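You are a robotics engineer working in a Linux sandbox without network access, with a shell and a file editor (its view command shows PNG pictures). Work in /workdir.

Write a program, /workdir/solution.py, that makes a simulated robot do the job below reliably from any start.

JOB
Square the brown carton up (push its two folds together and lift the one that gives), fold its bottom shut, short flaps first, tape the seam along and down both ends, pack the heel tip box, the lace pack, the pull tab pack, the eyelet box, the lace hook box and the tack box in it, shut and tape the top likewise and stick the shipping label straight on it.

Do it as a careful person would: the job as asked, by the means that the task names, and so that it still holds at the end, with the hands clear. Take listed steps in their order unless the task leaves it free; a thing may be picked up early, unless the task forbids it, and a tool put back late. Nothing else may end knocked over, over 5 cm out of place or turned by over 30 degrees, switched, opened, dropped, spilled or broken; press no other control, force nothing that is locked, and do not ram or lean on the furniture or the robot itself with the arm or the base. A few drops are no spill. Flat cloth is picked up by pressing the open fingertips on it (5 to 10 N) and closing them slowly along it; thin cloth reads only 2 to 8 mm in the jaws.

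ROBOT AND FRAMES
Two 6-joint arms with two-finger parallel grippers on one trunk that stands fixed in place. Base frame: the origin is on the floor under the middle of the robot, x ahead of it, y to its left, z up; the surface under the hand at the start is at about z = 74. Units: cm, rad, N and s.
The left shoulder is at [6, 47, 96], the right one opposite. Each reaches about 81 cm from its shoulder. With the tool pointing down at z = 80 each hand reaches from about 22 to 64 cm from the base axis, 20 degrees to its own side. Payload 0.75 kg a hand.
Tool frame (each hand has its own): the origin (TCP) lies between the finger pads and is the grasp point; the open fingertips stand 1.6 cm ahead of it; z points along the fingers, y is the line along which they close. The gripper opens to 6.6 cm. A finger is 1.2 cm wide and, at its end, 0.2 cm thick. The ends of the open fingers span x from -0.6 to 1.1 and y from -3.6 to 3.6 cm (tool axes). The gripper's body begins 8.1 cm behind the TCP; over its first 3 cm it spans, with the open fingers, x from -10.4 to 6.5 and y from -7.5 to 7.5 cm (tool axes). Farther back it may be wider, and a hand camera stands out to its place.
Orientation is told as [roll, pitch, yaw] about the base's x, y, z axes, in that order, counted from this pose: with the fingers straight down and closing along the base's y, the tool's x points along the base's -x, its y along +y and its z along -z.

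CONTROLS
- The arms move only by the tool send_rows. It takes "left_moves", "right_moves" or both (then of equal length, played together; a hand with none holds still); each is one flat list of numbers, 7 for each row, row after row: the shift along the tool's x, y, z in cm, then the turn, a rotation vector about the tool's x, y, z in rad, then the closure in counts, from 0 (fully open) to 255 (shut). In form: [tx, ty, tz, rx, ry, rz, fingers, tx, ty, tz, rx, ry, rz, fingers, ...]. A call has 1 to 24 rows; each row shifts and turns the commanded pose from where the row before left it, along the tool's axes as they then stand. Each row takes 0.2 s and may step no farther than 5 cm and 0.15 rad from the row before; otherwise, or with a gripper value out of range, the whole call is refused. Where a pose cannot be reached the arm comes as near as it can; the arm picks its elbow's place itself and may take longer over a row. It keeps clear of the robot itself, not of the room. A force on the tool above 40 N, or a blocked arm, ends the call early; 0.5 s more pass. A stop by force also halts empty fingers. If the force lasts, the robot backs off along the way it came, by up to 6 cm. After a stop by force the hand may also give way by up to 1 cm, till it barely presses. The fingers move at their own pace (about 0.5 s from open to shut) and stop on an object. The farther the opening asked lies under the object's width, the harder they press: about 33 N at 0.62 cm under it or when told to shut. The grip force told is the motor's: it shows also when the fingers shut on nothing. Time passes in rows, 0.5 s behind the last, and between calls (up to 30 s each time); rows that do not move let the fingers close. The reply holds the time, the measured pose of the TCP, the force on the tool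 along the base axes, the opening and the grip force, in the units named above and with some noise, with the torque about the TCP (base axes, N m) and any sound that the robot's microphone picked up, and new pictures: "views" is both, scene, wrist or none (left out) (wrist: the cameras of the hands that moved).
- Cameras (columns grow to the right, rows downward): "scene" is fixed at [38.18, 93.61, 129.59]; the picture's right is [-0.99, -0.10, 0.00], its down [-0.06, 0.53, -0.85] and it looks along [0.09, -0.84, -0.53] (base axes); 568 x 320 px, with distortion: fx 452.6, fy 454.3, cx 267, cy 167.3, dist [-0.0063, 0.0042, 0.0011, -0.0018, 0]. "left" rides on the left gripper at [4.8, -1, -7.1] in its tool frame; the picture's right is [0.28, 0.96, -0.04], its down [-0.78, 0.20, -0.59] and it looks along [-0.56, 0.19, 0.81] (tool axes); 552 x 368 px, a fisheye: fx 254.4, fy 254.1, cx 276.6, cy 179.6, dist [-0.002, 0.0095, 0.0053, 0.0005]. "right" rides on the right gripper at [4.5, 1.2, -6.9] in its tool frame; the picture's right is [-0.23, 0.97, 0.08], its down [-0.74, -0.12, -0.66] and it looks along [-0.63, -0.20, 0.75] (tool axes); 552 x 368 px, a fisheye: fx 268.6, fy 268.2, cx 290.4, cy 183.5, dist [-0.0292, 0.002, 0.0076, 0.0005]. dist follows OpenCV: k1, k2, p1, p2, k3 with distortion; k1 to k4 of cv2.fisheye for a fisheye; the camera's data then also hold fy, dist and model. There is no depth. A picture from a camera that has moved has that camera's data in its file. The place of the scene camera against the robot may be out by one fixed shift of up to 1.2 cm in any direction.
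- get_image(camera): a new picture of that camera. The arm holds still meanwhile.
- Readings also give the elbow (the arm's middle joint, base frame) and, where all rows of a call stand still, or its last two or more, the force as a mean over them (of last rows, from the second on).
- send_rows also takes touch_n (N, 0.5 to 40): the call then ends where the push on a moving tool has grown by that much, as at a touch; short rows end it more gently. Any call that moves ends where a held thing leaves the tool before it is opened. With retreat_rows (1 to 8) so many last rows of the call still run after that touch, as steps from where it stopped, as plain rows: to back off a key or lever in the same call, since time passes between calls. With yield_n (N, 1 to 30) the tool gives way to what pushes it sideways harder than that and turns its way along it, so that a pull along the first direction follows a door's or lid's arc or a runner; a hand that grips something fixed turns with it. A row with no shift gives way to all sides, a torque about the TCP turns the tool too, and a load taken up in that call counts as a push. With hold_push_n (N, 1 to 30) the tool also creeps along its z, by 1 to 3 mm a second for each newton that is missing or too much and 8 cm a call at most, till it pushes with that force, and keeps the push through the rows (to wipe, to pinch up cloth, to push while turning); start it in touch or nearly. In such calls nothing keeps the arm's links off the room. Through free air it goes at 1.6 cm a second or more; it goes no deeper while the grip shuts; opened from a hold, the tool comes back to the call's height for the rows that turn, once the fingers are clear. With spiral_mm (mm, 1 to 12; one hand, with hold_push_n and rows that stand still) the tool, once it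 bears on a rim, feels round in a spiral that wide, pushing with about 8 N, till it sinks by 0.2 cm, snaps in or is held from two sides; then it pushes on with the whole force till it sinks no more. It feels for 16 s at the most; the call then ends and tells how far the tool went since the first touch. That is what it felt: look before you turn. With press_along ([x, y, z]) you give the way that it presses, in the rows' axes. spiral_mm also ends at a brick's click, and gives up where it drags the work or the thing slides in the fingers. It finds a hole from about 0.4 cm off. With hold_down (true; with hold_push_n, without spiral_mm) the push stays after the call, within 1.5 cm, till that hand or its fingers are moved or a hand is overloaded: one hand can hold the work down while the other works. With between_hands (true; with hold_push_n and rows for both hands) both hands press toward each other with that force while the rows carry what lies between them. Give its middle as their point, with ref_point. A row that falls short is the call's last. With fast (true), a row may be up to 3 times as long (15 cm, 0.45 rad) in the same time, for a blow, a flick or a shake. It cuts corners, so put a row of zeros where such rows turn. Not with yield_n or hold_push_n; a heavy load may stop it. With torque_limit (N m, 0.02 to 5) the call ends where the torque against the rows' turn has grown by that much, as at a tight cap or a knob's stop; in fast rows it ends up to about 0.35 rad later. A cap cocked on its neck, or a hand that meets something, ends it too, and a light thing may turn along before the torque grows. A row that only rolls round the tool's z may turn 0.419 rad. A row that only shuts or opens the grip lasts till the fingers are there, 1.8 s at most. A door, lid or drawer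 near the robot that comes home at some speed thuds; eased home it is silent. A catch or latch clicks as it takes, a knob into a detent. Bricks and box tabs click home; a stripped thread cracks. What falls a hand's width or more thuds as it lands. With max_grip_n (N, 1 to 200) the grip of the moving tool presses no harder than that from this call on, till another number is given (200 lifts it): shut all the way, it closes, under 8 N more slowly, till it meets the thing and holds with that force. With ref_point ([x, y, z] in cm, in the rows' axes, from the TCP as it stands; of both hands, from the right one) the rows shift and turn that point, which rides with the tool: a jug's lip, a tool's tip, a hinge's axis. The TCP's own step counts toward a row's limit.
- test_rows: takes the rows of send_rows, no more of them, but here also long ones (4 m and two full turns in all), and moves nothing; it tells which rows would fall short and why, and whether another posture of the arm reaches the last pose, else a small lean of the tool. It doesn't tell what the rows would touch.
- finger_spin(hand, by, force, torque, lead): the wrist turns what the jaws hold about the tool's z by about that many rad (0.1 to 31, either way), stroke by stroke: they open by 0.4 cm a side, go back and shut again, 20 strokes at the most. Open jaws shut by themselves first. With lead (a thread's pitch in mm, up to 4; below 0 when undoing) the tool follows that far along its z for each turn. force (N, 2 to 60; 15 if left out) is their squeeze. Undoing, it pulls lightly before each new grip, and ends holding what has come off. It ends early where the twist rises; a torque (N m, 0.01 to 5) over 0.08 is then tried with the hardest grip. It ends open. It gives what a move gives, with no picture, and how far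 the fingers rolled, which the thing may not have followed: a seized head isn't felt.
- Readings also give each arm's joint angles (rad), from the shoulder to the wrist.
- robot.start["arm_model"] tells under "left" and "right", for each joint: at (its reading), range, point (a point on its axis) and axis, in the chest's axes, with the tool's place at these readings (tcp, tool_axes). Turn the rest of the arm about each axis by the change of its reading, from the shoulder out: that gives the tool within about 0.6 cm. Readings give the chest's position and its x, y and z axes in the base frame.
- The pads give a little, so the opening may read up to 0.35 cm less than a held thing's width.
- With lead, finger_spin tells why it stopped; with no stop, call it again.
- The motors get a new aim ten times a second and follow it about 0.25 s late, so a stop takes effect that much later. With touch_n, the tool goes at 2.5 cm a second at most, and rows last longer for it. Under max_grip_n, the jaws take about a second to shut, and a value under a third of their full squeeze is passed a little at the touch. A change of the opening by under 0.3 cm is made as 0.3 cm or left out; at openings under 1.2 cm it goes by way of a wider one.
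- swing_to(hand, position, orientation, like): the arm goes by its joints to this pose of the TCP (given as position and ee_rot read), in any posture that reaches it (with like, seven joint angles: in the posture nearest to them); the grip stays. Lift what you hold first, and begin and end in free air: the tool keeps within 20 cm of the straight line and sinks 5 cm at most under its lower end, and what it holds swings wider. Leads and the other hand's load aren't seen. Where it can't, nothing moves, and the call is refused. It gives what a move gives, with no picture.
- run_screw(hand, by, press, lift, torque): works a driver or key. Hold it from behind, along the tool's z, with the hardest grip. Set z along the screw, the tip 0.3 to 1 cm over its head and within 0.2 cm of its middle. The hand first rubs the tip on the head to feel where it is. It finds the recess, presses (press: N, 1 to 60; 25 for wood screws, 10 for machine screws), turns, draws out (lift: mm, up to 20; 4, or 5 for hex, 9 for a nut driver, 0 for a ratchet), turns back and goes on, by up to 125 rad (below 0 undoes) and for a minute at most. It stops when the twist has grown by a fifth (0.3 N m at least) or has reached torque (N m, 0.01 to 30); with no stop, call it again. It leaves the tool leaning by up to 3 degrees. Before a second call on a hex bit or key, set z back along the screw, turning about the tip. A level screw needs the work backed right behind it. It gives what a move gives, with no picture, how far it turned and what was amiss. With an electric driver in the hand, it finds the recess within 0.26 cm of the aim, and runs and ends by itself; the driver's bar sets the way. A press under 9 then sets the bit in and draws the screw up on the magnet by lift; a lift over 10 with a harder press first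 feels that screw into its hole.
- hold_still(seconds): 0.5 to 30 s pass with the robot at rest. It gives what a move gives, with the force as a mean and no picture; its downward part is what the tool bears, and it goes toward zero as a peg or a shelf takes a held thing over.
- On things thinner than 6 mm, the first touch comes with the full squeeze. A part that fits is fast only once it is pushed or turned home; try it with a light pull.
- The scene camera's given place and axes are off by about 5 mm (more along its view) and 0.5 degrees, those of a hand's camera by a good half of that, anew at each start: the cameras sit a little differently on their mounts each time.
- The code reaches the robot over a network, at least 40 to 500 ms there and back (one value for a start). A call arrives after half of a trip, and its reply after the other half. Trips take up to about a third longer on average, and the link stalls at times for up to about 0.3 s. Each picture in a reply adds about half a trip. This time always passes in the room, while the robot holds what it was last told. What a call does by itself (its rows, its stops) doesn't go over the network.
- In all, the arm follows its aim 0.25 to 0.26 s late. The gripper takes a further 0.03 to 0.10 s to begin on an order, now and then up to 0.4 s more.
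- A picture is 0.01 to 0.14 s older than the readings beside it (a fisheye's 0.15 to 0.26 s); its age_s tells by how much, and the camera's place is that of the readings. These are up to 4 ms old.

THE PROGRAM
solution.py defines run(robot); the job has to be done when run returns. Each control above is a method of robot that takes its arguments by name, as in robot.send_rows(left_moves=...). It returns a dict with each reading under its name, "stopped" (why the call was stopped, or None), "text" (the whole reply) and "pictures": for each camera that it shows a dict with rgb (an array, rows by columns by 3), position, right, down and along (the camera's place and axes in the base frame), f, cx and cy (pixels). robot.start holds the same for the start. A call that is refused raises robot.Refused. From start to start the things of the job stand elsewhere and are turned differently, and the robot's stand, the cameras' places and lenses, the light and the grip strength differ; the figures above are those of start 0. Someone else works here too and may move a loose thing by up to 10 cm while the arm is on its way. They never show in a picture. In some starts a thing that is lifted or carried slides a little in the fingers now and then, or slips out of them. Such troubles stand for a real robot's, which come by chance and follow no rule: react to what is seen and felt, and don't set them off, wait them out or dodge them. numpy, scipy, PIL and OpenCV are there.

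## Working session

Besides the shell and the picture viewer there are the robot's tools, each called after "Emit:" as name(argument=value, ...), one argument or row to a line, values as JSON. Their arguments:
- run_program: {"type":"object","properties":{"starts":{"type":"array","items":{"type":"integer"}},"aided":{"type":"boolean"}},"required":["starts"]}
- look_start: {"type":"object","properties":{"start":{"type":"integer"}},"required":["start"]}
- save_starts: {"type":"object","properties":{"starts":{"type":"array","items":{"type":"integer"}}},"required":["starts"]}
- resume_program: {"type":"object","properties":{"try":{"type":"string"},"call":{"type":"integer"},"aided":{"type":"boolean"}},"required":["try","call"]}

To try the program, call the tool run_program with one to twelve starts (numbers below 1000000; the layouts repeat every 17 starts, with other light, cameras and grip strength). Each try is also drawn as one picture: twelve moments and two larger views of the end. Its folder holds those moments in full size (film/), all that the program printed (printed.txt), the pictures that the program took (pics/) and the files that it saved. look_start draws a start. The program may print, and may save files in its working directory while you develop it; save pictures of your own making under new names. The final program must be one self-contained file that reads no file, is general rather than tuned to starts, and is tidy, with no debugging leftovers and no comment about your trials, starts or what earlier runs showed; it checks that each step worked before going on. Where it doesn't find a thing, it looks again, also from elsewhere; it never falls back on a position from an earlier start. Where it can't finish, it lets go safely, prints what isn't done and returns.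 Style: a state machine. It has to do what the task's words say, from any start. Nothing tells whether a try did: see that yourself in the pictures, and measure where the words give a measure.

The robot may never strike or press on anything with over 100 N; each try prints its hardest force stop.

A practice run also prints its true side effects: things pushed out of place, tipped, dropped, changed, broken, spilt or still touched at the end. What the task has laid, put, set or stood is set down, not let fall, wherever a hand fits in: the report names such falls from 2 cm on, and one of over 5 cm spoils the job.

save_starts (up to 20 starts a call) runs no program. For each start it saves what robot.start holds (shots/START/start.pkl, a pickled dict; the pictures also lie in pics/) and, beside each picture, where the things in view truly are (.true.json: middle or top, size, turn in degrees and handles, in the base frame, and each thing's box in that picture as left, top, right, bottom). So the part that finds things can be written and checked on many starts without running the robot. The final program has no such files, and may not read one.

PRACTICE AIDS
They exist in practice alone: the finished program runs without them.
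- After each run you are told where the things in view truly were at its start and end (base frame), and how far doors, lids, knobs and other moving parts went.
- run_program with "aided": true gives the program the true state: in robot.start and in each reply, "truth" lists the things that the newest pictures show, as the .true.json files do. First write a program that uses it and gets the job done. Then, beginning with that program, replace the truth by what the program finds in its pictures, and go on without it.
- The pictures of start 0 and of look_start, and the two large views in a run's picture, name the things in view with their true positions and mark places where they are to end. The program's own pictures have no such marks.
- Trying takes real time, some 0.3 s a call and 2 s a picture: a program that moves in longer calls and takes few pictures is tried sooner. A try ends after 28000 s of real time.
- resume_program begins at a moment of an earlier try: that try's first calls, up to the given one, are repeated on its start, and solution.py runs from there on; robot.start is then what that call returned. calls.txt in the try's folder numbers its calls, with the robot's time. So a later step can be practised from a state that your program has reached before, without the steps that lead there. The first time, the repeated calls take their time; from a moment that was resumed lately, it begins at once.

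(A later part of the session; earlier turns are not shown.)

```bash
cd /workdir; ls; wc src/*.py; cat mk.sh log.sh; cat exp/all.py; cat exp/dev.py
```

```text
calls.py
crop.sh
cv.sh
dry.py
dryall.sh
exp
go.sh
last.sh
log.sh
mk.sh
old
pics
runs
shots
solution.py
src
start0
tmp
v.sh
wet.py
   233   1284   8764 src/a_base.py
   204   1395   9838 src/b_model.py
   182   1055   8670 src/c_motion.py
   118    779   6024 src/d_plan.py
   310   2197  17293 src/e_see.py
   210   1382  11440 src/f_work.py
   313   2301  18907 src/g_fold.py
   520   3141  27819 src/h_job.py
  2090  13534 108755 total
#!/bin/bash
# mk.sh exp/x.py [run_dir call]
cd /workdir; cat src/[a-h]_*.py exp/dev.py $1 > solution.py
if [ -n "$2" ]; then python3 -c "
import pickle,base64
print('RESUME=',base64.b64encode(pickle.load(open('runs/$2/states.pkl','rb'))[$3]))" >> solution.py; fi
python3 -c "import ast;ast.parse(open('solution.py').read())"
#!/bin/bash
# log.sh RUN [extra pattern]: setbacks and stops of each start
cd /workdir; for d in runs/$1*; do echo "#### $d"; grep -E "^!!|TXT|^END|FAIL|Not done|TRUE  ${2:+|$2}" $d/out.txt | grep -vE "heard: (rip|snap|, )*$" | sed -E 's/the force on the tool passed its limit at //; s/stopped in //; s/ hand\)/)/; s/\[\(.*//; s/ +/ /g' | cut -c1-110 | awk '/TXT/{sub(/ TXT /,""); printf "%s; ",$0; t=1; next} {if(t)print ""; t=0; print}' | cut -c1-330; done
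def main(d): d.run()


np.set_printoptions(suppress=True, precision=2, linewidth=200)
import traceback, time, pickle, builtins, base64, zlib, sys, copy
def print(*a):
    with open('out.txt','a') as f: builtins.print(*a,file=f)
def enc(o):
    if isinstance(o,dict): return {k:enc(v) for k,v in o.items()}
    if type(o) in (list,tuple): return type(o)(enc(v) for v in o)
    if type(o).__name__ in globals() and hasattr(o,'__dict__'): return {'@':type(o).__name__,'d':enc(o.__dict__)}
    return o
def dec(o):
    if isinstance(o,dict):
        if '@' in o:
            x=object.__new__(globals()[o['@']]); x.__dict__.update(dec(o['d'])); return x
        return {k:dec(v) for k,v in o.items()}
    if type(o) in (list,tuple): return type(o)(dec(v) for v in o)
    return o
class Spy:
    def __init__(s,robot): s._r=robot; s.n=0; s.Refused=robot.Refused; s.start=dict(robot.start); s.hook=None; s.before=None
    def __getattr__(s,name):
        def call(**k):
            if s.before: s.before()
            s.n+=1
            r=getattr(s._r,name)(**k)
            if s.hook: s.hook(name,r)
            return r
        return call
def jac(link,q):
    P=link.frames(q)[2]; J=np.zeros((6,6))
    for i in range(6):
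        d=np.zeros(6); d[i]=1e-4; Q=link.frames(q+d)[2]; J[:3,i]=(Q.p-P.p)/1e-4/100; J[3:,i]=turn_of(Q.R@P.R.T)/1e-4
    return J
def real(a): return a.force+np.linalg.solve(jac(a.link,a.q).T,vec(.25,2.2,1.9,.05,.15,0)*a.drift)[:3]
class Stop(Exception): pass
class Dev(Job):
    until=None
    def __init__(s, robot):
        spy=Spy(robot); s.T={}; s._fresh={}; s._states={}; s._pics=[]; s._calls=[]; s.v={}; s.off=np.zeros(3); s.state=None; s._t=time.time()
        res=globals().get('RESUME')
        if res:
            st=dec(pickle.loads(zlib.decompress(base64.b64decode(res)))); spy.start={**st['reply'],**spy.start}
            spy.start.setdefault('arm_model',{k:{'point':[0,[6,y,0]]} for k,y in zip(SIDES,(47,-47))})
        Job.__init__(s,spy); spy.hook=s.hook
        if res:
            spy.n=st.pop('n'); st.pop('reply'); arms=st.pop('arms'); eyes=st.pop('eyes'); s.__dict__.update(st)
            for k in SIDES: s.arms[k].__dict__.update(arms[k].__dict__)
            for k,e in s.eyes.items(): e.mount,e.cast=eyes[k].mount,eyes[k].cast
            s.survey=getattr(s,s.state)
        else: s.hook('start',spy.start)
    def enter(s,state):
        s.state=state.__name__; s.snap(); print('== %s #%d t%.0f real%.0f cpu%.0f'%(s.state,s.robot.n,s.reply.get('t',0),time.time()-s._t,time.process_time()))
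        if s.until and s.until(): raise Stop()
        return state()
    def report(s,state,e):
        print('!! #%d'%s.robot.n,state.__name__,str(e)[:80],[(f.name,f.lineno) for f in traceback.extract_tb(e.__traceback__)][2:]); s.show('at')
    def begin(s,plan,*g,**k):
        print('   #%d begin %s cost %.1f choice %s'%(s.robot.n,traceback.extract_stack()[-2].name,plan.cost,getattr(plan.choice,'cost',plan.choice)),[a.side[0] for a in plan.ways]); return Job.begin(s,plan,*g,**k)
    def shift(s,plan,there):
        print('   shift to',there.site()*(1,1,57.3)); return Job.shift(s,plan,there)
    def see_carton(s,*o,**k):
        e=s.carton
        try: return Job.see_carton(s,*o,**k)
        finally:
            c=s.carton; t=s.true_carton()
            far=lambda a,b,k: np.abs(np.r_[(a.middle()-b.middle())/.6,wrap(yaw_of(a.pose)-yaw_of(b.pose),math.pi)/.03,(a.corner-b.corner)/.04,(a.upper_folds()-b.upper_folds())/.15]).max()>k
            if far(e,c,3): print('       meant',describe(e))
            print('       seen ',describe(c))
            if t and far(t,c,1): print('       TRUE ',describe(t))
    def take_stock(s):
        if 'brown carton' in s.T and not s.off.any(): s.off=s.carton.boxes().p[0]-s.T['brown carton']['centre']; print('   off',s.off)
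        return Job.take_stock(s)
    def see_grasp(s):
        Job.see_grasp(s); g=s._fresh.get('red tape gun')
        if g: G=(s.right.pose*s.grasp.inv()).inv(); print('       TRUE gun',G(g['centre']+s.off)-(-14.13,5.05,0),G(g['handles'][0]+s.off)-(-23.5,3.3,0))
    def snap(s):
        st={k:v for k,v in s.__dict__.items() if k[0]!='_' and k not in('robot','left','right','reply','views','survey','until','carried')}
        st.update(n=s.robot.n,reply={k:v for k,v in s.reply.items() if k not in('pictures','truth')})
        s._states[s.robot.n]=zlib.compress(pickle.dumps(enc(st)))
    def hook(s,name,r):
        if r.get('truth') and r.get('pictures'):
            for t in r['truth']: s.T[t['name']]=t; s._fresh[t['name']]=t
        for c,p in (r.get('pictures') or {}).items():
            p=dict(p); p['rgb']=cv2.imencode('.png',np.asarray(p['rgb'],np.uint8))[1].tobytes()
            s._pics.append(dict(n=s.robot.n,cam=c,data=p,truth=r.get('truth'),arms=enc(s.arms),eye=(s.eyes[c].mount,s.eyes[c].cast),carton=copy.deepcopy(enc(s.carton)),table=s.table,things=enc(s.things),taped=set(s.taped),off=s.off,grasp=enc(s.grasp),halves=dict(s.halves),tag=[f.name for f in traceback.extract_stack()[-11:-2]]))
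        if name!='get_image':
            if name!='start': s._fresh={}
            s._calls.append((s.robot.n,name,r.get('stopped'),r.get('t'),[f.name for f in traceback.extract_stack()[-8:-4]],{k:(a.link.frames(joints_read(r,k)+a.offsets)[2](0,0,TIP),a.goal(0,0,TIP),r[k+'_contact_force'],r[k+'_width']) for k,a in s.arms.items() if k+'_contact_force' in r}))
            for l in r.get('text','').split('\n'):
                if l and not l.startswith(('t:','left_','right_','chest','truth','pictures','taken')) and 'joints allow' not in l and 'stops so far' not in l: print('   TXT',s.robot.n,l.split(' (the readings')[0].split('; the commanded')[0][:140])
    def show(s,tag,sides=SIDES):
        for k in sides:
            a=s.arms[k]; m=a.pose; g=a.goal
            print(f"   #{s.robot.n} {tag} {k[0]} tip{m(0,0,TIP).round(1)} e{m.p-g.p} F{a.force.round()} w{a.width}")
    def pic(s,*cams):
        for c in cams: s.robot.get_image(camera=c)
    def true_carton(s):
        return true_carton(s._fresh,s.T,s.off,s.carton)
    def note(s,tag,cams=('scene',),sides=SIDES):
        s.show(tag,sides); s.pic(*cams); c=s.true_carton()
        if c: print('    TRUE',describe(c))
    def why(s,arm,way,**room):
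        sp=s.space(arm,**room); q=arm.link.solve(np.array([a.p for a in way]),np.array([a.R for a in way])); q=np.unwrap(q,axis=1)
        print(arm.side,'cost',sp.rate([way])[0],'stretch',arm.link.span(q[0]).round())
        for k in (0,1): print('   slack',arm.link.slack(q[k]-arm.offsets),'bend',q[k,:,4].round(1))
        print('   free',sp.clearance(q[0]).round(1))
    def save(s):
        s.snap()
        pickle.dump(s._pics,open('pics.pkl','wb')); pickle.dump(s._calls,open('calls.pkl','wb')); pickle.dump(s._states,open('states.pkl','wb'))
WALLS=('front','right','back','left')
PARTS=['brown carton']+['brown carton %s wall'%w for w in WALLS[1:]]+['brown carton %s %s flap'%(w,e) for e in('bottom','top') for w in WALLS]
def describe(c):
    return "(%.1f %.1f %.1f) yaw %.1f up %.2f corner %.1f"%(*c.middle(),math.degrees(yaw_of(c.pose)),c.pose.R[2,2],math.degrees(c.corner))+f" {np.degrees(c.upper_folds()).round().astype(int)}"
def true_carton(F,T,shift,prior=None):
    corner=prior.corner if prior else rad(2)
    for k in (1,2,3):
        if PARTS[k] in F: corner=rad(F[PARTS[k]]['now'] if k!=2 else 180-F[PARTS[k]]['now'])
    c=Carton(Pose(),corner,[rad(T[n]['now']) if n in T else 0 for n in PARTS[4:]]); B=c.boxes(); a=[];b=[]
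    for k,n in enumerate(PARTS):
        if n in F:
            a.append(B.p[k]); b.append(F[n]['centre']+shift)
            if k>=4: a.append(flap_frame(wall_frames(c.pose,corner)[k%4],k%4,BOTTOM if k<8 else TOP,0).p); b.append(F[n]['pivot']+shift)
    if len(a)<3: return None
    a=np.array(a); b=np.array(b)
    if np.linalg.svd(a-a.mean(0))[1][1]<2: return None
    R=Rotation.align_vectors(b-b.mean(0),a-a.mean(0))[0].as_matrix(); c.pose=Pose(b.mean(0)-R@a.mean(0),R)
    return c
def run(robot):
    d=Dev(robot)
    try: main(d)
    except Stop: pass
    except Exception:
        e=sys.exc_info(); print('FAIL',repr(e[1])[:200],[(f.name,f.lineno) for f in traceback.extract_tb(e[2])][1:])
    print('END #%d t%.0f real%.0f'%(d.robot.n,d.reply.get('t',0),time.time()-d._t)); d.save()
```

```bash
cd /workdir; cat src/a_base.py src/b_model.py src/c_motion.py
```

```text
import itertools
import math
import re
import numpy as np
import cv2
from scipy.linalg import block_diag
from scipy.spatial.transform import Rotation

UP = np.array([0.0, 0.0, 1.0])
FINGERS_DOWN = np.diag([-1.0, 1.0, -1.0])
SIDES = ("left", "right")
rad = math.radians


def vec(*a):
    return np.array(a, float)


def unit(v):
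    v = np.asarray(v, float)
    return v / (np.linalg.norm(v, axis=-1, keepdims=True) + 1e-12)


def norm(v):
    return float(np.linalg.norm(v))


def wrap(a, period=2 * math.pi):
    return (a + period / 2) % period - period / 2


def turn(v):
    return cv2.Rodrigues(np.asarray(v, float).reshape(3))[0]


def turn_of(R):
    return Rotation.from_matrix(R).as_rotvec()


def rx(a):
    c, s = math.cos(a), math.sin(a)
    return np.array([[1, 0, 0], [0, c, -s], [0, s, c]])


def ry(a):
    c, s = math.cos(a), math.sin(a)
    return np.array([[c, 0, s], [0, 1, 0], [-s, 0, c]])


def rz(a):
    c, s = math.cos(a), math.sin(a)
    return np.array([[c, -s, 0], [s, c, 0], [0, 0, 1]])


def aim(heading, dip, spin=0.0):
    """Tool axes with the fingers toward a heading, dipped below level and spun about themselves (degrees)."""
    return rz(rad(heading)) @ ry(rad(90 + dip)) @ rz(rad(spin))


def axes(z, x=None, y=None):
    """Tool axes from the way the fingers point and a hint for x or y."""
    z = unit(z)
    if x is None:
        x = np.cross(y, z)
    x = unit(x - z * np.dot(x, z))
    return np.column_stack([x, np.cross(z, x), z])


class Pose:
    def __init__(self, p=(0, 0, 0), R=None):
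        self.p = np.array(p, float)
        self.R = np.eye(3) if R is None else np.array(R, float)

    def __mul__(self, other):
        return Pose(self.p + self.R @ other.p, self.R @ other.R)

    def __call__(self, *points):
        points = points[0] if len(points) == 1 else points
        return np.asarray(points, float) @ self.R.T + self.p

    def inv(self):
        return Pose(-self.R.T @ self.p, self.R.T)

    def moved(self, shift):
        return Pose(self.p + shift, self.R)

    def ahead(self, d):
        return self.moved(self.R[:, 2] * d)

    def toward(self, other, s):
        return Pose(self.p + s * (other.p - self.p), self.R @ turn(s * turn_of(self.R.T @ other.R)))

    def __repr__(self):
        return "%s z%s x%s" % (np.round(self.p, 2), np.round(self.R[:, 2], 3), np.round(self.R[:, 0], 3))


def yaw_of(pose):
    return math.atan2(pose.R[1, 0], pose.R[0, 0])


class Camera:
    """A picture with its lens and its place."""

    def __init__(self, data):
        self.rgb = np.ascontiguousarray(np.asarray(data["rgb"], np.uint8))
        self.h, self.w = self.rgb.shape[:2]
        u, _, vt = np.linalg.svd(np.column_stack([data["right"], data["down"], data["along"]]))
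        self.pose = Pose(data["position"], u @ vt)
        self.f = vec(data["f"], data.get("fy", data["f"]))
        self.c = vec(data["cx"], data["cy"])
        self.k = np.r_[np.asarray(data.get("dist", ()), float), np.zeros(5)]
        self.fisheye = data.get("model") == "fisheye"

    def pixels_of(self, q):
        k = self.k
        if self.fisheye:
            r = np.hypot(q[..., 0], q[..., 1]) + 1e-9
            t = np.arctan2(r, q[..., 2])
            s = np.minimum(t, 1.4) ** 2
            d = t * (1 + s * (k[0] + s * (k[1] + s * (k[2] + s * k[3]))))
            return q[..., :2] * (d / r)[..., None] * self.f + self.c
        z = np.maximum(q[..., 2], 1e-3)
        x, y = q[..., 0] / z, q[..., 1] / z
        s = np.minimum(x * x + y * y, 2.0)
        g = 1 + s * (k[0] + s * (k[1] + s * k[4]))
        u = x * g + 2 * k[2] * x * y + k[3] * (s + 2 * x * x)
        v = y * g + k[2] * (s + 2 * y * y) + 2 * k[3] * x * y
        return np.stack([u, v], -1) * self.f + self.c

    def project(self, points):
        return self.pixels_of((np.asarray(points, float) - self.pose.p) @ self.pose.R)

    def rays(self, pixels):
        m = (np.asarray(pixels, float) - self.c) / self.f
        k = self.k
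        if self.fisheye:
            d = np.linalg.norm(m, axis=-1) + 1e-9
            t = d.copy()
            for _ in range(8):
                s = np.minimum(t, 1.4) ** 2
                t = d / (1 + s * (k[0] + s * (k[1] + s * (k[2] + s * k[3]))))
            q = np.concatenate([m * (np.sin(t) / d)[..., None], np.cos(t)[..., None]], -1)
        else:
            q = np.concatenate([m, np.ones_like(m[..., :1])], -1)
            for _ in range(5):
                q[..., :2] += m - (self.pixels_of(q) - self.c) / self.f
        return unit(q) @ self.pose.R.T

    def on_level(self, pixels, z):
        d = self.rays(pixels)
        return self.pose.p + d * ((z - self.pose.p[2]) / np.minimum(d[..., 2:], -1e-3))


def spins(angles, axis):
    """Turns about the y (1) or z (2) axis, one for each angle."""
    c, s = np.cos(angles), np.sin(angles)
    i, j = (axis + 1) % 3, (axis + 2) % 3
    R = np.zeros(np.shape(angles) + (3, 3))
    R[..., axis, axis], R[..., i, i], R[..., j, j], R[..., i, j], R[..., j, i] = 1, c, c, -s, s
    return R


class Linkage:
    """Joint angles of one arm for tool poses, and the other way round."""
    UPPER, FORE, HAND, CRANK = 30.58, 30.0, 19.97, 0.196
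    LOW = vec(-3.054, -1.815, 0.035, -3.054, -1.833, -3.054)
    HIGH = vec(3.054, 1.222, 3.107, 3.054, 2.199, 3.054)

    def __init__(self, side, shoulder):
        self.sign = 1.0 if side == "right" else -1.0
        self.shoulder = np.array(shoulder, float)

    def span(self, q):
        """How far the wrist is from the shoulder."""
        return (self.UPPER + self.FORE) * np.cos((q[..., 2] - self.CRANK) / 2)

    def solve(self, p, R):
        """Both postures (wrist bent one way or the other) for each of the poses."""
        w = p - self.HAND * R[..., 2] - self.shoulder
        d = np.clip(np.linalg.norm(w, axis=-1), 1, self.UPPER + self.FORE - 1e-6)
        az = np.arctan2(w[..., 1], w[..., 0])
        line = np.arctan2(np.hypot(w[..., 0], w[..., 1]), w[..., 2])
        upper = line - np.arccos((self.UPPER ** 2 + d * d - self.FORE ** 2) / (2 * self.UPPER * d))
        fore = line + np.arccos((self.FORE ** 2 + d * d - self.UPPER ** 2) / (2 * self.FORE * d))
        m = np.swapaxes(spins(az, 2) @ spins(fore, 1), -1, -2) @ R
        bend = np.arccos(np.clip(m[..., 2, 2], -1, 1))
        roll, spin = np.arctan2(m[..., 1, 2], m[..., 0, 2]), np.arctan2(m[..., 2, 1], -m[..., 2, 0])
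        s, lift = self.sign, upper - self.CRANK
        return np.array([np.stack([s * az, lift, fore - lift, s * wrap(roll + flip), way * bend, s * wrap(spin + flip)], -1)
                         for way, flip in ((1, 0), (-1, math.pi))])

    def sweep(self, q):
        """Elbow, wrist and tool axes for each of the postures."""
        s = self.sign
        a = spins(s * q[..., 0], 2)
        elbow = self.shoulder + (a @ spins(q[..., 1] + self.CRANK, 1))[..., 2] * self.UPPER
        f = a @ spins(q[..., 1] + q[..., 2], 1)
        return elbow, elbow + f[..., 2] * self.FORE, f @ spins(s * q[..., 3], 2) @ spins(q[..., 4], 1) @ spins(s * q[..., 5], 2)

    def postures(self, pose):
        return self.solve(pose.p, pose.R)

    def frames(self, q):
        elbow, wrist, R = self.sweep(q)
        return elbow, wrist, Pose(wrist + R[:, 2] * self.HAND, R)

    def nearest(self, pose, q):
        """The posture for this pose that follows on from q."""
        return min(q + wrap(self.postures(pose) - q), key=lambda c: np.abs(c - q).sum())

    def slack(self, q):
        """How far the nearest joint is from its stop; the stretched elbow counts as one."""
        return np.minimum(np.minimum(q - self.LOW, self.HIGH - q).min(-1), (q[..., 2] - self.CRANK - 0.25) / 2)

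    def weight(self, q, carried=(0, (0, 0, 0))):
        """Torque of the arm's own weight, and of a mass at a place in the hand, about each joint, N m."""
        s = self.sign
        elbow, wrist, tool = self.frames(q)
        a = rz(s * q[0])
        f = a @ ry(q[1] + q[2])
        axis = np.array([s * UP, a[:, 1], a[:, 1], s * f[:, 2], (f @ rz(s * q[3]))[:, 1], s * tool.R[:, 2]])
        pivot = np.array([self.shoulder, self.shoulder, elbow, wrist, wrist, wrist])
        torque = np.zeros(6)
        for last, mass, p in ((1, 0.8, self.shoulder + (elbow - self.shoulder) * 0.68), (2, 0.5, elbow + (wrist - elbow) * 0.35),
                              (3, 0.41, elbow + (wrist - elbow) * 0.84), (4, 0.115, tool(0, 0, -15.3)), (5, 0.59, tool(-2.4, 0, -9.5)),
                              (5, carried[0], tool(carried[1]))):
            arm = p - pivot[:last + 1]
            torque[:last + 1] += 0.0981 * mass * (axis[:last + 1, 1] * arm[:, 0] - axis[:last + 1, 0] * arm[:, 1])
        return torque


def joints_read(reply, side):
    return np.delete(np.array(reply[side + "_joint angles"], float), 2)


class Boxes:
    """A thing made of boxes, each given as (pose, half sizes)."""
    CORNERS = np.array([[x, y, z] for x in (-1, 1) for y in (-1, 1) for z in (-1, 1)], float)

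    def __init__(self, parts):
        self.parts = list(parts)
        self.p = np.array([a.p for a, _ in self.parts])
        self.R = np.array([a.R for a, _ in self.parts])
        self.half = np.array([h for _, h in self.parts], float)

    def place(self, index, local):
        return self.p[index] + np.einsum("nij,nj->ni", self.R[index], local)

    def corners(self):
        return self.p[:, None] + np.einsum("bij,bcj->bci", self.R, self.CORNERS * self.half[:, None])

    def depths(self, origin, rays):
        """How far each ray goes before it meets each box."""
        o = np.einsum("bij,bi->bj", self.R, origin - self.p)[:, None]
        d = rays @ self.R
        d[np.abs(d) < 1e-9] = 1e-9
        mid, wide = -o / d, self.half[:, None] / np.abs(d)
        near, far = (mid - wide).max(2), (mid + wide).min(2)
        return np.where((near < far) & (far > 0), near, np.inf)

    def distance(self, points):
        """How far each point is from the nearest box (negative inside)."""
        flat = np.ascontiguousarray(points.reshape(-1, 3).T, np.float32)
        best = np.full(flat.shape[1], 99, np.float32)
        for p, R, half in zip(self.p, self.R, self.half):
            d = np.abs(np.float32(R.T) @ flat - np.float32(R.T @ p)[:, None]) - np.float32(half)[:, None]
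            best = np.minimum(best, np.sqrt((np.maximum(d, 0) ** 2).sum(0)) + np.minimum(d.max(0), 0))
        return best.reshape(points.shape[:-1])

    def contour(self, cam, spacing):
        """Points of the visible contour edges: box, place in it, pixel, outward normal, depth of what lies behind."""
        eye = np.einsum("bij,bi->bj", self.R, cam.pose.p - self.p)
        rows = []
        for b, (e, h) in enumerate(zip(eye, self.half)):
            for k, i, j in ((0, 1, 2), (1, 2, 0), (2, 0, 1)):
                n = int(2 * h[k] / spacing)
                for si, sj in ((-1, -1), (-1, 1), (1, -1), (1, 1)):
                    if n and (si * e[i] > h[i]) != (sj * e[j] > h[j]):
                        row = np.zeros((n, 10))
                        row[:, i], row[:, j] = si * h[i], sj * h[j]
                        row[:, k] = ((np.arange(n) + 0.5) * 2 / n - 1) * h[k]
                        row[:, 3 + k], row[:, 6 + i], row[:, 6 + j], row[:, 9] = 0.02, si * 0.02, sj * 0.02, b
                        rows.append(row)
        rows = np.vstack(rows)
        index, local = rows[:, 9].astype(int), rows[:, :3]
        points = self.place(index, local)
        uv = cam.project(points)
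        normal = unit(cam.project(self.place(index, local + rows[:, 3:6])) - uv)[:, ::-1] * (1, -1)
        normal *= np.sign(((cam.project(self.place(index, local + rows[:, 6:9])) - uv) * normal).sum(1))[:, None]
        away = np.linalg.norm(points - cam.pose.p, axis=1)
        seen = self.depths(cam.pose.p, unit(points - cam.pose.p)).min(0) > away - 0.05
        seen &= (uv > 3).all(1) & (uv < (cam.w - 4, cam.h - 4)).all(1) & ((points - cam.pose.p) @ cam.pose.R[:, 2] > 0.3 * away)
        index, local, uv, normal = index[seen], local[seen], uv[seen], normal[seen]
        behind = self.depths(cam.pose.p, cam.rays(uv + 0.3 * normal)).min(0)
        behind = np.minimum(behind, self.depths(cam.pose.p, cam.rays(uv + 4 * normal)).min(0))
        return index, local, uv, normal, behind - away[seen]


CARD, LONG, SHORT, FLAP = 0.38, 24.0, 17.0, 8.6
RIM = (5.06, 4.68, 5.06, 4.68)
FRONT, RIGHT, BACK, LEFT = range(4)
BOTTOM, TOP = -1, 1
INSET = (0.38, 0.36)
FLAT, SQUARE = rad(2), rad(90)


def wall_frames(pose, corner=SQUARE):
    """Frames in the middle of the front, right, back and left wall: x along it, y outward, z to the top."""
    a, b = vec(-LONG / 2, SHORT / 2, 0), vec(LONG / 2, SHORT / 2, 0)
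    side = SHORT * vec(math.cos(corner), -math.sin(corner), 0)
    ring = [a, b, b + side, a + side, a]
    frames = []
    for p, q in zip(ring, ring[1:]):
        R = axes(UP, x=q - p)
        frames.append(pose * Pose((p + q) / 2 + R[:, 1] * CARD / 2, R))
    return frames


def flap_frame(wall, k, end, fold):
    """Frame on a flap's crease: x along it, y out of its outer face, z to its free edge."""
    return wall * Pose((0, 0, end * RIM[k]), (np.eye(3) if end == TOP else ry(math.pi)) @ rx(fold))


def carton_boxes(pose, corner=SQUARE, bottom=(0, 0, 0, 0), top=(0, 0, 0, 0)):
    """The four walls, the four bottom flaps and the four top flaps."""
    walls = wall_frames(pose, corner)
    wide = (LONG / 2, SHORT / 2) * 2
    parts = [(walls[k], (wide[k], CARD / 2, RIM[k])) for k in range(4)]
    for end, folds in ((BOTTOM, bottom), (TOP, top)):
        parts += [(flap_frame(walls[k], k, end, folds[k]).ahead(FLAP / 2), (wide[k] - INSET[k % 2], CARD / 2, FLAP / 2))
                  for k in range(4)]
    return Boxes(parts)


def lying(x, y, yaw, table):
    """Pose of the carton when it lies on its front wall; yaw tells the way to its right wall."""
    return Pose((x, y, table + CARD + SHORT / 2), rz(yaw) @ rx(-math.pi / 2))


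class Carton:
    """Where the carton is and how its creases stand."""

    def __init__(self, pose, corner, folds=np.zeros(8)):
        self.pose, self.corner, self.folds = pose, corner, np.array(folds, float)

    def flaps(self, end):
        return self.folds[:4] if end == BOTTOM else self.folds[4:]

    def boxes(self):
        return carton_boxes(self.pose, self.corner, self.flaps(BOTTOM), self.flaps(TOP))

    def middle(self):
        return self.pose(SHORT / 2 * math.cos(self.corner), SHORT / 2 * (1 - math.sin(self.corner)), 0)

    def at(self, x, y, yaw):
        """The same carton with its middle elsewhere; yaw tells the way to its right wall."""
        middle = self.middle()
        return Carton(Pose((x, y, middle[2]), rz(yaw - yaw_of(self.pose))) * self.pose.moved(-middle), self.corner, self.folds)

    def site(self):
        return vec(*self.middle()[:2], yaw_of(self.pose))

    def toward(self, other, s):
        change = other.site() - self.site()
        change[2] = wrap(change[2])
        return Carton(self.pose, self.corner + s * (other.corner - self.corner), self.folds).at(*self.site() + s * change)

    def stands(self):
        return abs(self.pose.R[2, 2]) > 0.7

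    def upper_folds(self):
        return self.flaps(self.upper_end())

    def upper_parts(self):
        return list(range(4, 8) if self.upper_end() == BOTTOM else range(8, 12))

    def crease(self, k, fold=0.0):
        return flap_frame(wall_frames(self.pose, self.corner)[k], k, self.upper_end(), fold)

    def upper_end(self):
        return TOP if self.pose.R[2, 2] > 0 else BOTTOM

    def lid(self):
        """Frame on the outer face of the upper end when shut: x along the seam toward the robot, y to the right arm."""
        along = self.pose.R[:, 0] * np.sign(self.pose.R[:, 0] @ (-1, 0.4, 0))
        return Pose(self.middle() + UP * (RIM[FRONT] + CARD / 2), axes(UP, x=along))

    def short_toward(self, arm):
        """The short wall on an arm's side."""
        return RIGHT if self.pose.R[1, 0] * arm.link.sign < 0 else LEFT

    def facing(self, x, y):
        """The wall that faces this way in the lid's frame."""
        return int(np.argmax([wall.R[:, 1] @ self.lid().R @ (x, y, 0) for wall in wall_frames(self.pose, self.corner)]))


def standing(table, end):
    """Pose of the carton with one end up: the bottom, over its open top, or the top, over its shut bottom."""
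    return Pose(UP * (table + RIM[FRONT] + CARD / 2)) if end == TOP else Pose(UP * (table + RIM[FRONT] + FLAP), rx(math.pi))


BOARD, LABEL, FEEDER = vec(10.5, 12.3, 0.3), vec(5.8, 3.87, 0.02), vec(5.5, 5.0, 3.75)
LEAFLET = [(Pose(R=ry(rad(30))).ahead(15.5), (0.1, 21.2, 15.5))]
ROLLER, HUB = 1.2, 3.78
ROLL_AXLE, HANDLE = vec(-10.5, 6.05, 0), vec(-23.3, 3.3, 0)
GUN_RED = [(Pose((-22.95, 3.3, 0)), (6.42, 1.0, 1.45))]
GUN_RED += [(Pose(ROLL_AXLE + UP * 2.55, rz(a)), (HUB, 0.268 * HUB, 0.05)) for a in np.arange(6) * math.pi / 6]
GUN_BALLS = np.array([(0, 0, w, 1.25) for w in (-1.6, 0, 1.6)] + [(-1.7, 1.7, w, 1.2) for w in (-1.6, 0, 1.6)] + [(-4.6, 2.7, 0, 2.8)]
                     + [(*(ROLL_AXLE + rz(a)[:, 0] * 2.8), 2.9) for a in np.arange(6) * math.pi / 3]
                     + [(*(HANDLE + (u, 0, 0)), 1.8) for u in (-4.8, -2.4, 0, 2.4, 4.8)])


def gun_parts(pose):
    """The tape gun. Its frame sits in the roller: x toward the nose, y to the blade's side, z along the axle."""
    parts = [(Pose(HANDLE), (6.2, 1.1, 1.7)), (Pose((-3.3, 2.6, 0), rz(-0.7)), (5.4, 1.6, 2.7))]
    parts += [(Pose(ROLL_AXLE, rz(a)), (4.9, 2.2, 2.9)) for a in np.arange(4) * math.pi / 4]
    return [(pose * p, half) for p, half in parts]


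FINGER_BALLS = np.array([(0.0, 0.15, 1.25, 0.35), (0.5, 0.15, 1.25, 0.35), (0.25, 0.45, 0.3, 0.8), (-0.5, 0.75, -1.1, 0.8),
                         (0.8, 0.75, -1.1, 0.8), (-0.8, 1.1, -2.6, 1.05), (1.0, 1.1, -2.6, 1.05), (-1.4, 1.4, -4.5, 1.2),
                         (1.3, 1.4, -4.5, 1.2), (-2.2, 1.7, -6.8, 1.35), (1.2, 1.7, -6.8, 1.35)])
FINGER_ENDS = 14


def hand_balls(side, width):
    """Balls (x, y, z, radius) that fill a gripper, the fingertips first."""
    eye = 1.3 if side == "right" else -1.3
    balls = [(x, s * (y + width / 2), z, r) for x, y, z, r in FINGER_BALLS for s in (-1, 1)]
    balls += [(x, y, -9.4, 1.75) for x in (-1.1, 0.4) for y in np.linspace(-5.9, 5.9, 6)]
    return np.array(balls + [(5.2, eye, -8.4, 1.45), (3.2, eye, -8.8, 0.9), (-8.6, 0, -11.7, 3.1), (-5, 0, -12.3, 1.7),
                             (-1.3, 0, -12.3, 3.1)])


def sample(image, pixels):
    pixels = np.asarray(pixels, np.float32)
    return cv2.remap(image, pixels[..., 0], pixels[..., 1], cv2.INTER_LINEAR, borderMode=cv2.BORDER_REPLICATE)


TIP = 1.6
OPEN, SHUT = 0, 255


def tips(point, R, x=0.0, y=0.0):
    """Tool pose that puts the fingertips, or a spot beside them, at this point."""
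    return Pose(np.asarray(point, float) - R @ (x, y, TIP), R)


def gap(width):
    """Closure that gives this opening."""
    return float(np.clip(255 * (1 - width / 6.6), 0, 255))


class Setback(Exception):
    """A step did not go as it should."""


class Arm:
    """One arm: where it truly is, where it is meant to be, and what it has been told."""
    FRICTION = vec(2.7, 10.0, 4.5, 3.2, 5.0, 3.8) / 1000
    BINDING = vec(0, 1.5, 0.7, 0, 0, 0) / 1000
    SAG = vec(0, 3.25, 1.7, 13, 8, 8) / 1000
    LINK_RADII = (4.2, 4.0, 3.5, 3.5, 3.0, 3.0, 4.5, 4.5, 3.5, 3.5)

    def __init__(self, side, start):
        self.side = side
        self.link = Linkage(side, np.add(start["chest position"], start["arm_model"][side]["point"][1]))
        self.offsets = np.zeros(6)
        self.grip = OPEN
        self.carry()
        self.read(start)
        self.rebase()

    def carry(self, balls=np.zeros((0, 4)), mass=(0, (0, 0, 0)), up=None):
        """Note what the hand holds: its shape, its mass and middle, and the side of it that has to stay up."""
        self.load, self.mass, self.load_up = balls, mass, up

    def read(self, reply):
        self.reading = joints_read(reply, self.side)
        self.force = np.array(reply[self.side + "_contact_force"], float)
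        self.torque = np.array(reply[self.side + "_ft_torque"], float)
        self.width = reply[self.side + "_width"]

    @property
    def q(self):
        return self.reading + self.offsets

    @property
    def pose(self):
        return self.link.frames(self.q)[2]

    @property
    def goal(self):
        return self.link.frames(self.goal_q)[2]

    def rebase(self):
        self.goal_q = self.q
        self.drift, self.trim = np.zeros(6), np.zeros(6)
        self.told = self.order(self.q, self.drift)

    def lead(self, q, drift):
        """How far the soft joints have to be asked beyond q to come to rest there."""
        weight = self.link.weight(q, self.mass)
        return (self.FRICTION + self.BINDING * np.abs(weight)) * drift - self.SAG * weight

    def order(self, q, drift):
        return self.link.frames(q - self.offsets + self.lead(q, drift) + self.trim)[2]

    def balls(self, q, width=None, loaded=True):
        """Middles and radii of the balls of hand, load and links, for each of the postures."""
        elbow, wrist, R = self.link.sweep(np.asarray(q))
        own = np.vstack([hand_balls(self.side, self.width if width is None else width), self.load[:None if loaded else 0], (-0.7, 0, -16, 3.8)])
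        hand = wrist[..., None, :] + (own[:, :3] + (0, 0, Linkage.HAND)) @ np.swapaxes(R, -1, -2)
        links = [wrist + (elbow - wrist) * s for s in np.linspace(0, 1, 7)]
        links += [elbow + (self.link.shoulder - elbow) * s for s in (0.2, 0.4, 0.6)]
        return np.concatenate([hand, np.stack(links, -2)], -2), np.r_[own[:, 3], self.LINK_RADII]

    def leg(self, q0, target, n):
        """Joint angles of n steps to a pose (in a straight line) or to a posture."""
        if isinstance(target, Pose):
            start, steps = self.link.frames(q0)[2], [q0]
            for i in range(n):
                steps.append(self.link.nearest(start.toward(target, (i + 1) / n), steps[-1]))
            return steps[1:]
        return [q0 + (target - q0) * (i + 1) / n for i in range(n)]

    def leg_rows(self, q0, target, pace):
        steps = [q0] + self.leg(q0, target, 8)
        poses = [self.link.frames(q)[2] for q in steps]
        length = sum(norm(b.p - a.p) for a, b in zip(poses, poses[1:]))
        angle = sum(norm(turn_of(a.R.T @ b.R)) for a, b in zip(poses, poses[1:]))
        joints = np.abs(np.diff(steps, axis=0)).sum(0).max()
        return max(1, math.ceil(max(length / pace, angle / min(0.125, 0.05 + 0.04 * pace), joints / 0.25) - 1e-3))


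class Body:
    """Both arms and the calls that move them."""

    def __init__(self, robot):
        self.robot = robot
        self.arms = {side: Arm(side, robot.start) for side in SIDES}
        self.left, self.right = self.arms["left"], self.arms["right"]
        self.reply, self.heard, self.halt = robot.start, "", None

    def take(self, reply):
        self.reply = reply
        for arm in self.arms.values():
            arm.read(reply)

    def move(self, ways, pace=2.0, **options):
        """Play a list of stages for each arm: a pose, a posture or None (stay), alone or paired with a closure."""
        tracks = {arm: [(arm.goal_q, arm.drift, arm.grip, arm.told)] for arm in ways}
        for i in range(max(map(len, ways.values()))):
            stages = {}
            for arm, way in ways.items():
                q, _, grip, _ = tracks[arm][-1]
                stage = way[i] if i < len(way) else None
                target, grip = stage if isinstance(stage, tuple) else (stage, grip)
                stages[arm] = q, q if target is None else target, grip
            n = max(arm.leg_rows(q, target, pace) for arm, (q, target, _) in stages.items())
            for arm, (q0, target, grip) in stages.items():
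                for q in arm.leg(q0, target, n):
                    before, drift = tracks[arm][-1][:2]
                    drift = np.clip(drift + (q - before) / 0.003, -1, 1)
                    tracks[arm].append((q, drift, grip, arm.order(q, drift)))
        return self.play(tracks, options, 2 * (pace <= 2 or any(arm.link.span(row[0]) > 54 for arm in ways for row in tracks[arm])))

    def play(self, tracks, options, again):
        """Send the tracks as rows. The joints' friction can trip the force limit, so after such a stop they may be taken up again."""
        rows = []
        for i in range(1, len(next(iter(tracks.values())))):
            steps = [track[i - 1][3].inv() * track[i][3] for track in tracks.values()]
            n = 1 + int(max(max(norm(s.p) / 4.9, norm(turn_of(s.R)) / 0.148) for s in steps))
            rows += [{arm: track[i][:3] + (track[i - 1][3].toward(track[i][3], (j + 1) / n),) for arm, track in tracks.items()}
                     for j in range(n)]
        size = math.ceil(len(rows) / math.ceil(len(rows) / 24))
        for first in range(0, len(rows), size):
            moves = {arm.side + "_moves": [] for arm in tracks}
            for row in rows[first:first + size]:
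                for arm, state in row.items():
                    step = arm.told.inv() * state[3]
                    arm.goal_q, arm.drift, arm.grip, arm.told = state
                    moves[arm.side + "_moves"] += [float(v) for v in (*step.p, *turn_of(step.R), arm.grip)]
            self.take(self.robot.send_rows(**moves, **options))
            self.heard += self.reply["text"]
            self.halt = self.reply["stopped"] or ("out of reach" in self.reply["text"] and "a pose is out of reach")
            if self.halt:
                row = re.search(r"stopped in row (\d+)", self.reply["text"])
                for arm in tracks:
                    self.anchor(arm)
                if not (again and row and "force" in self.halt):
                    return False
                rest = rows[first + max(int(row[1]) - 2, 0):]
                return self.play({arm: [(None, None, None, arm.told)] + [row[arm] for row in rest] for arm in tracks}, options, again - 1)
        return True

    def anchor(self, arm):
        """Rows are relative: tell the arm its own pose once, so that the commanded pose is known."""
        arm.rebase()
        angles = Rotation.from_matrix(arm.told.R @ FINGERS_DOWN).as_euler("xyz")
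        try:
            self.take(self.robot.swing_to(hand=arm.side, position=arm.told.p.tolist(), orientation=angles.tolist(),
                                          like=self.reply[arm.side + "_joint angles"]))
        except self.robot.Refused as e:
            print("   anchor refused", e)

    def settle(self, *arms, within=0.15):
        """Correct what is left between the goal and the true pose."""
        for _ in range(3):
            off = [arm for arm in arms if norm(arm.goal.p - arm.pose.p) > within]
            if not off:
                return
            for arm in off:
                error = arm.goal_q - arm.q
                told = arm.link.nearest(arm.told, arm.reading) + arm.offsets
                back = (error * arm.drift < 0) & (np.abs(error) > 0.002)
                arm.drift = np.where(back, np.sign(error), arm.drift)
                arm.trim = np.where(back, arm.trim, told + error * (np.abs(error) > 0.001) - arm.goal_q - arm.lead(arm.goal_q, arm.drift))
            self.move({arm: [None] for arm in off})
```

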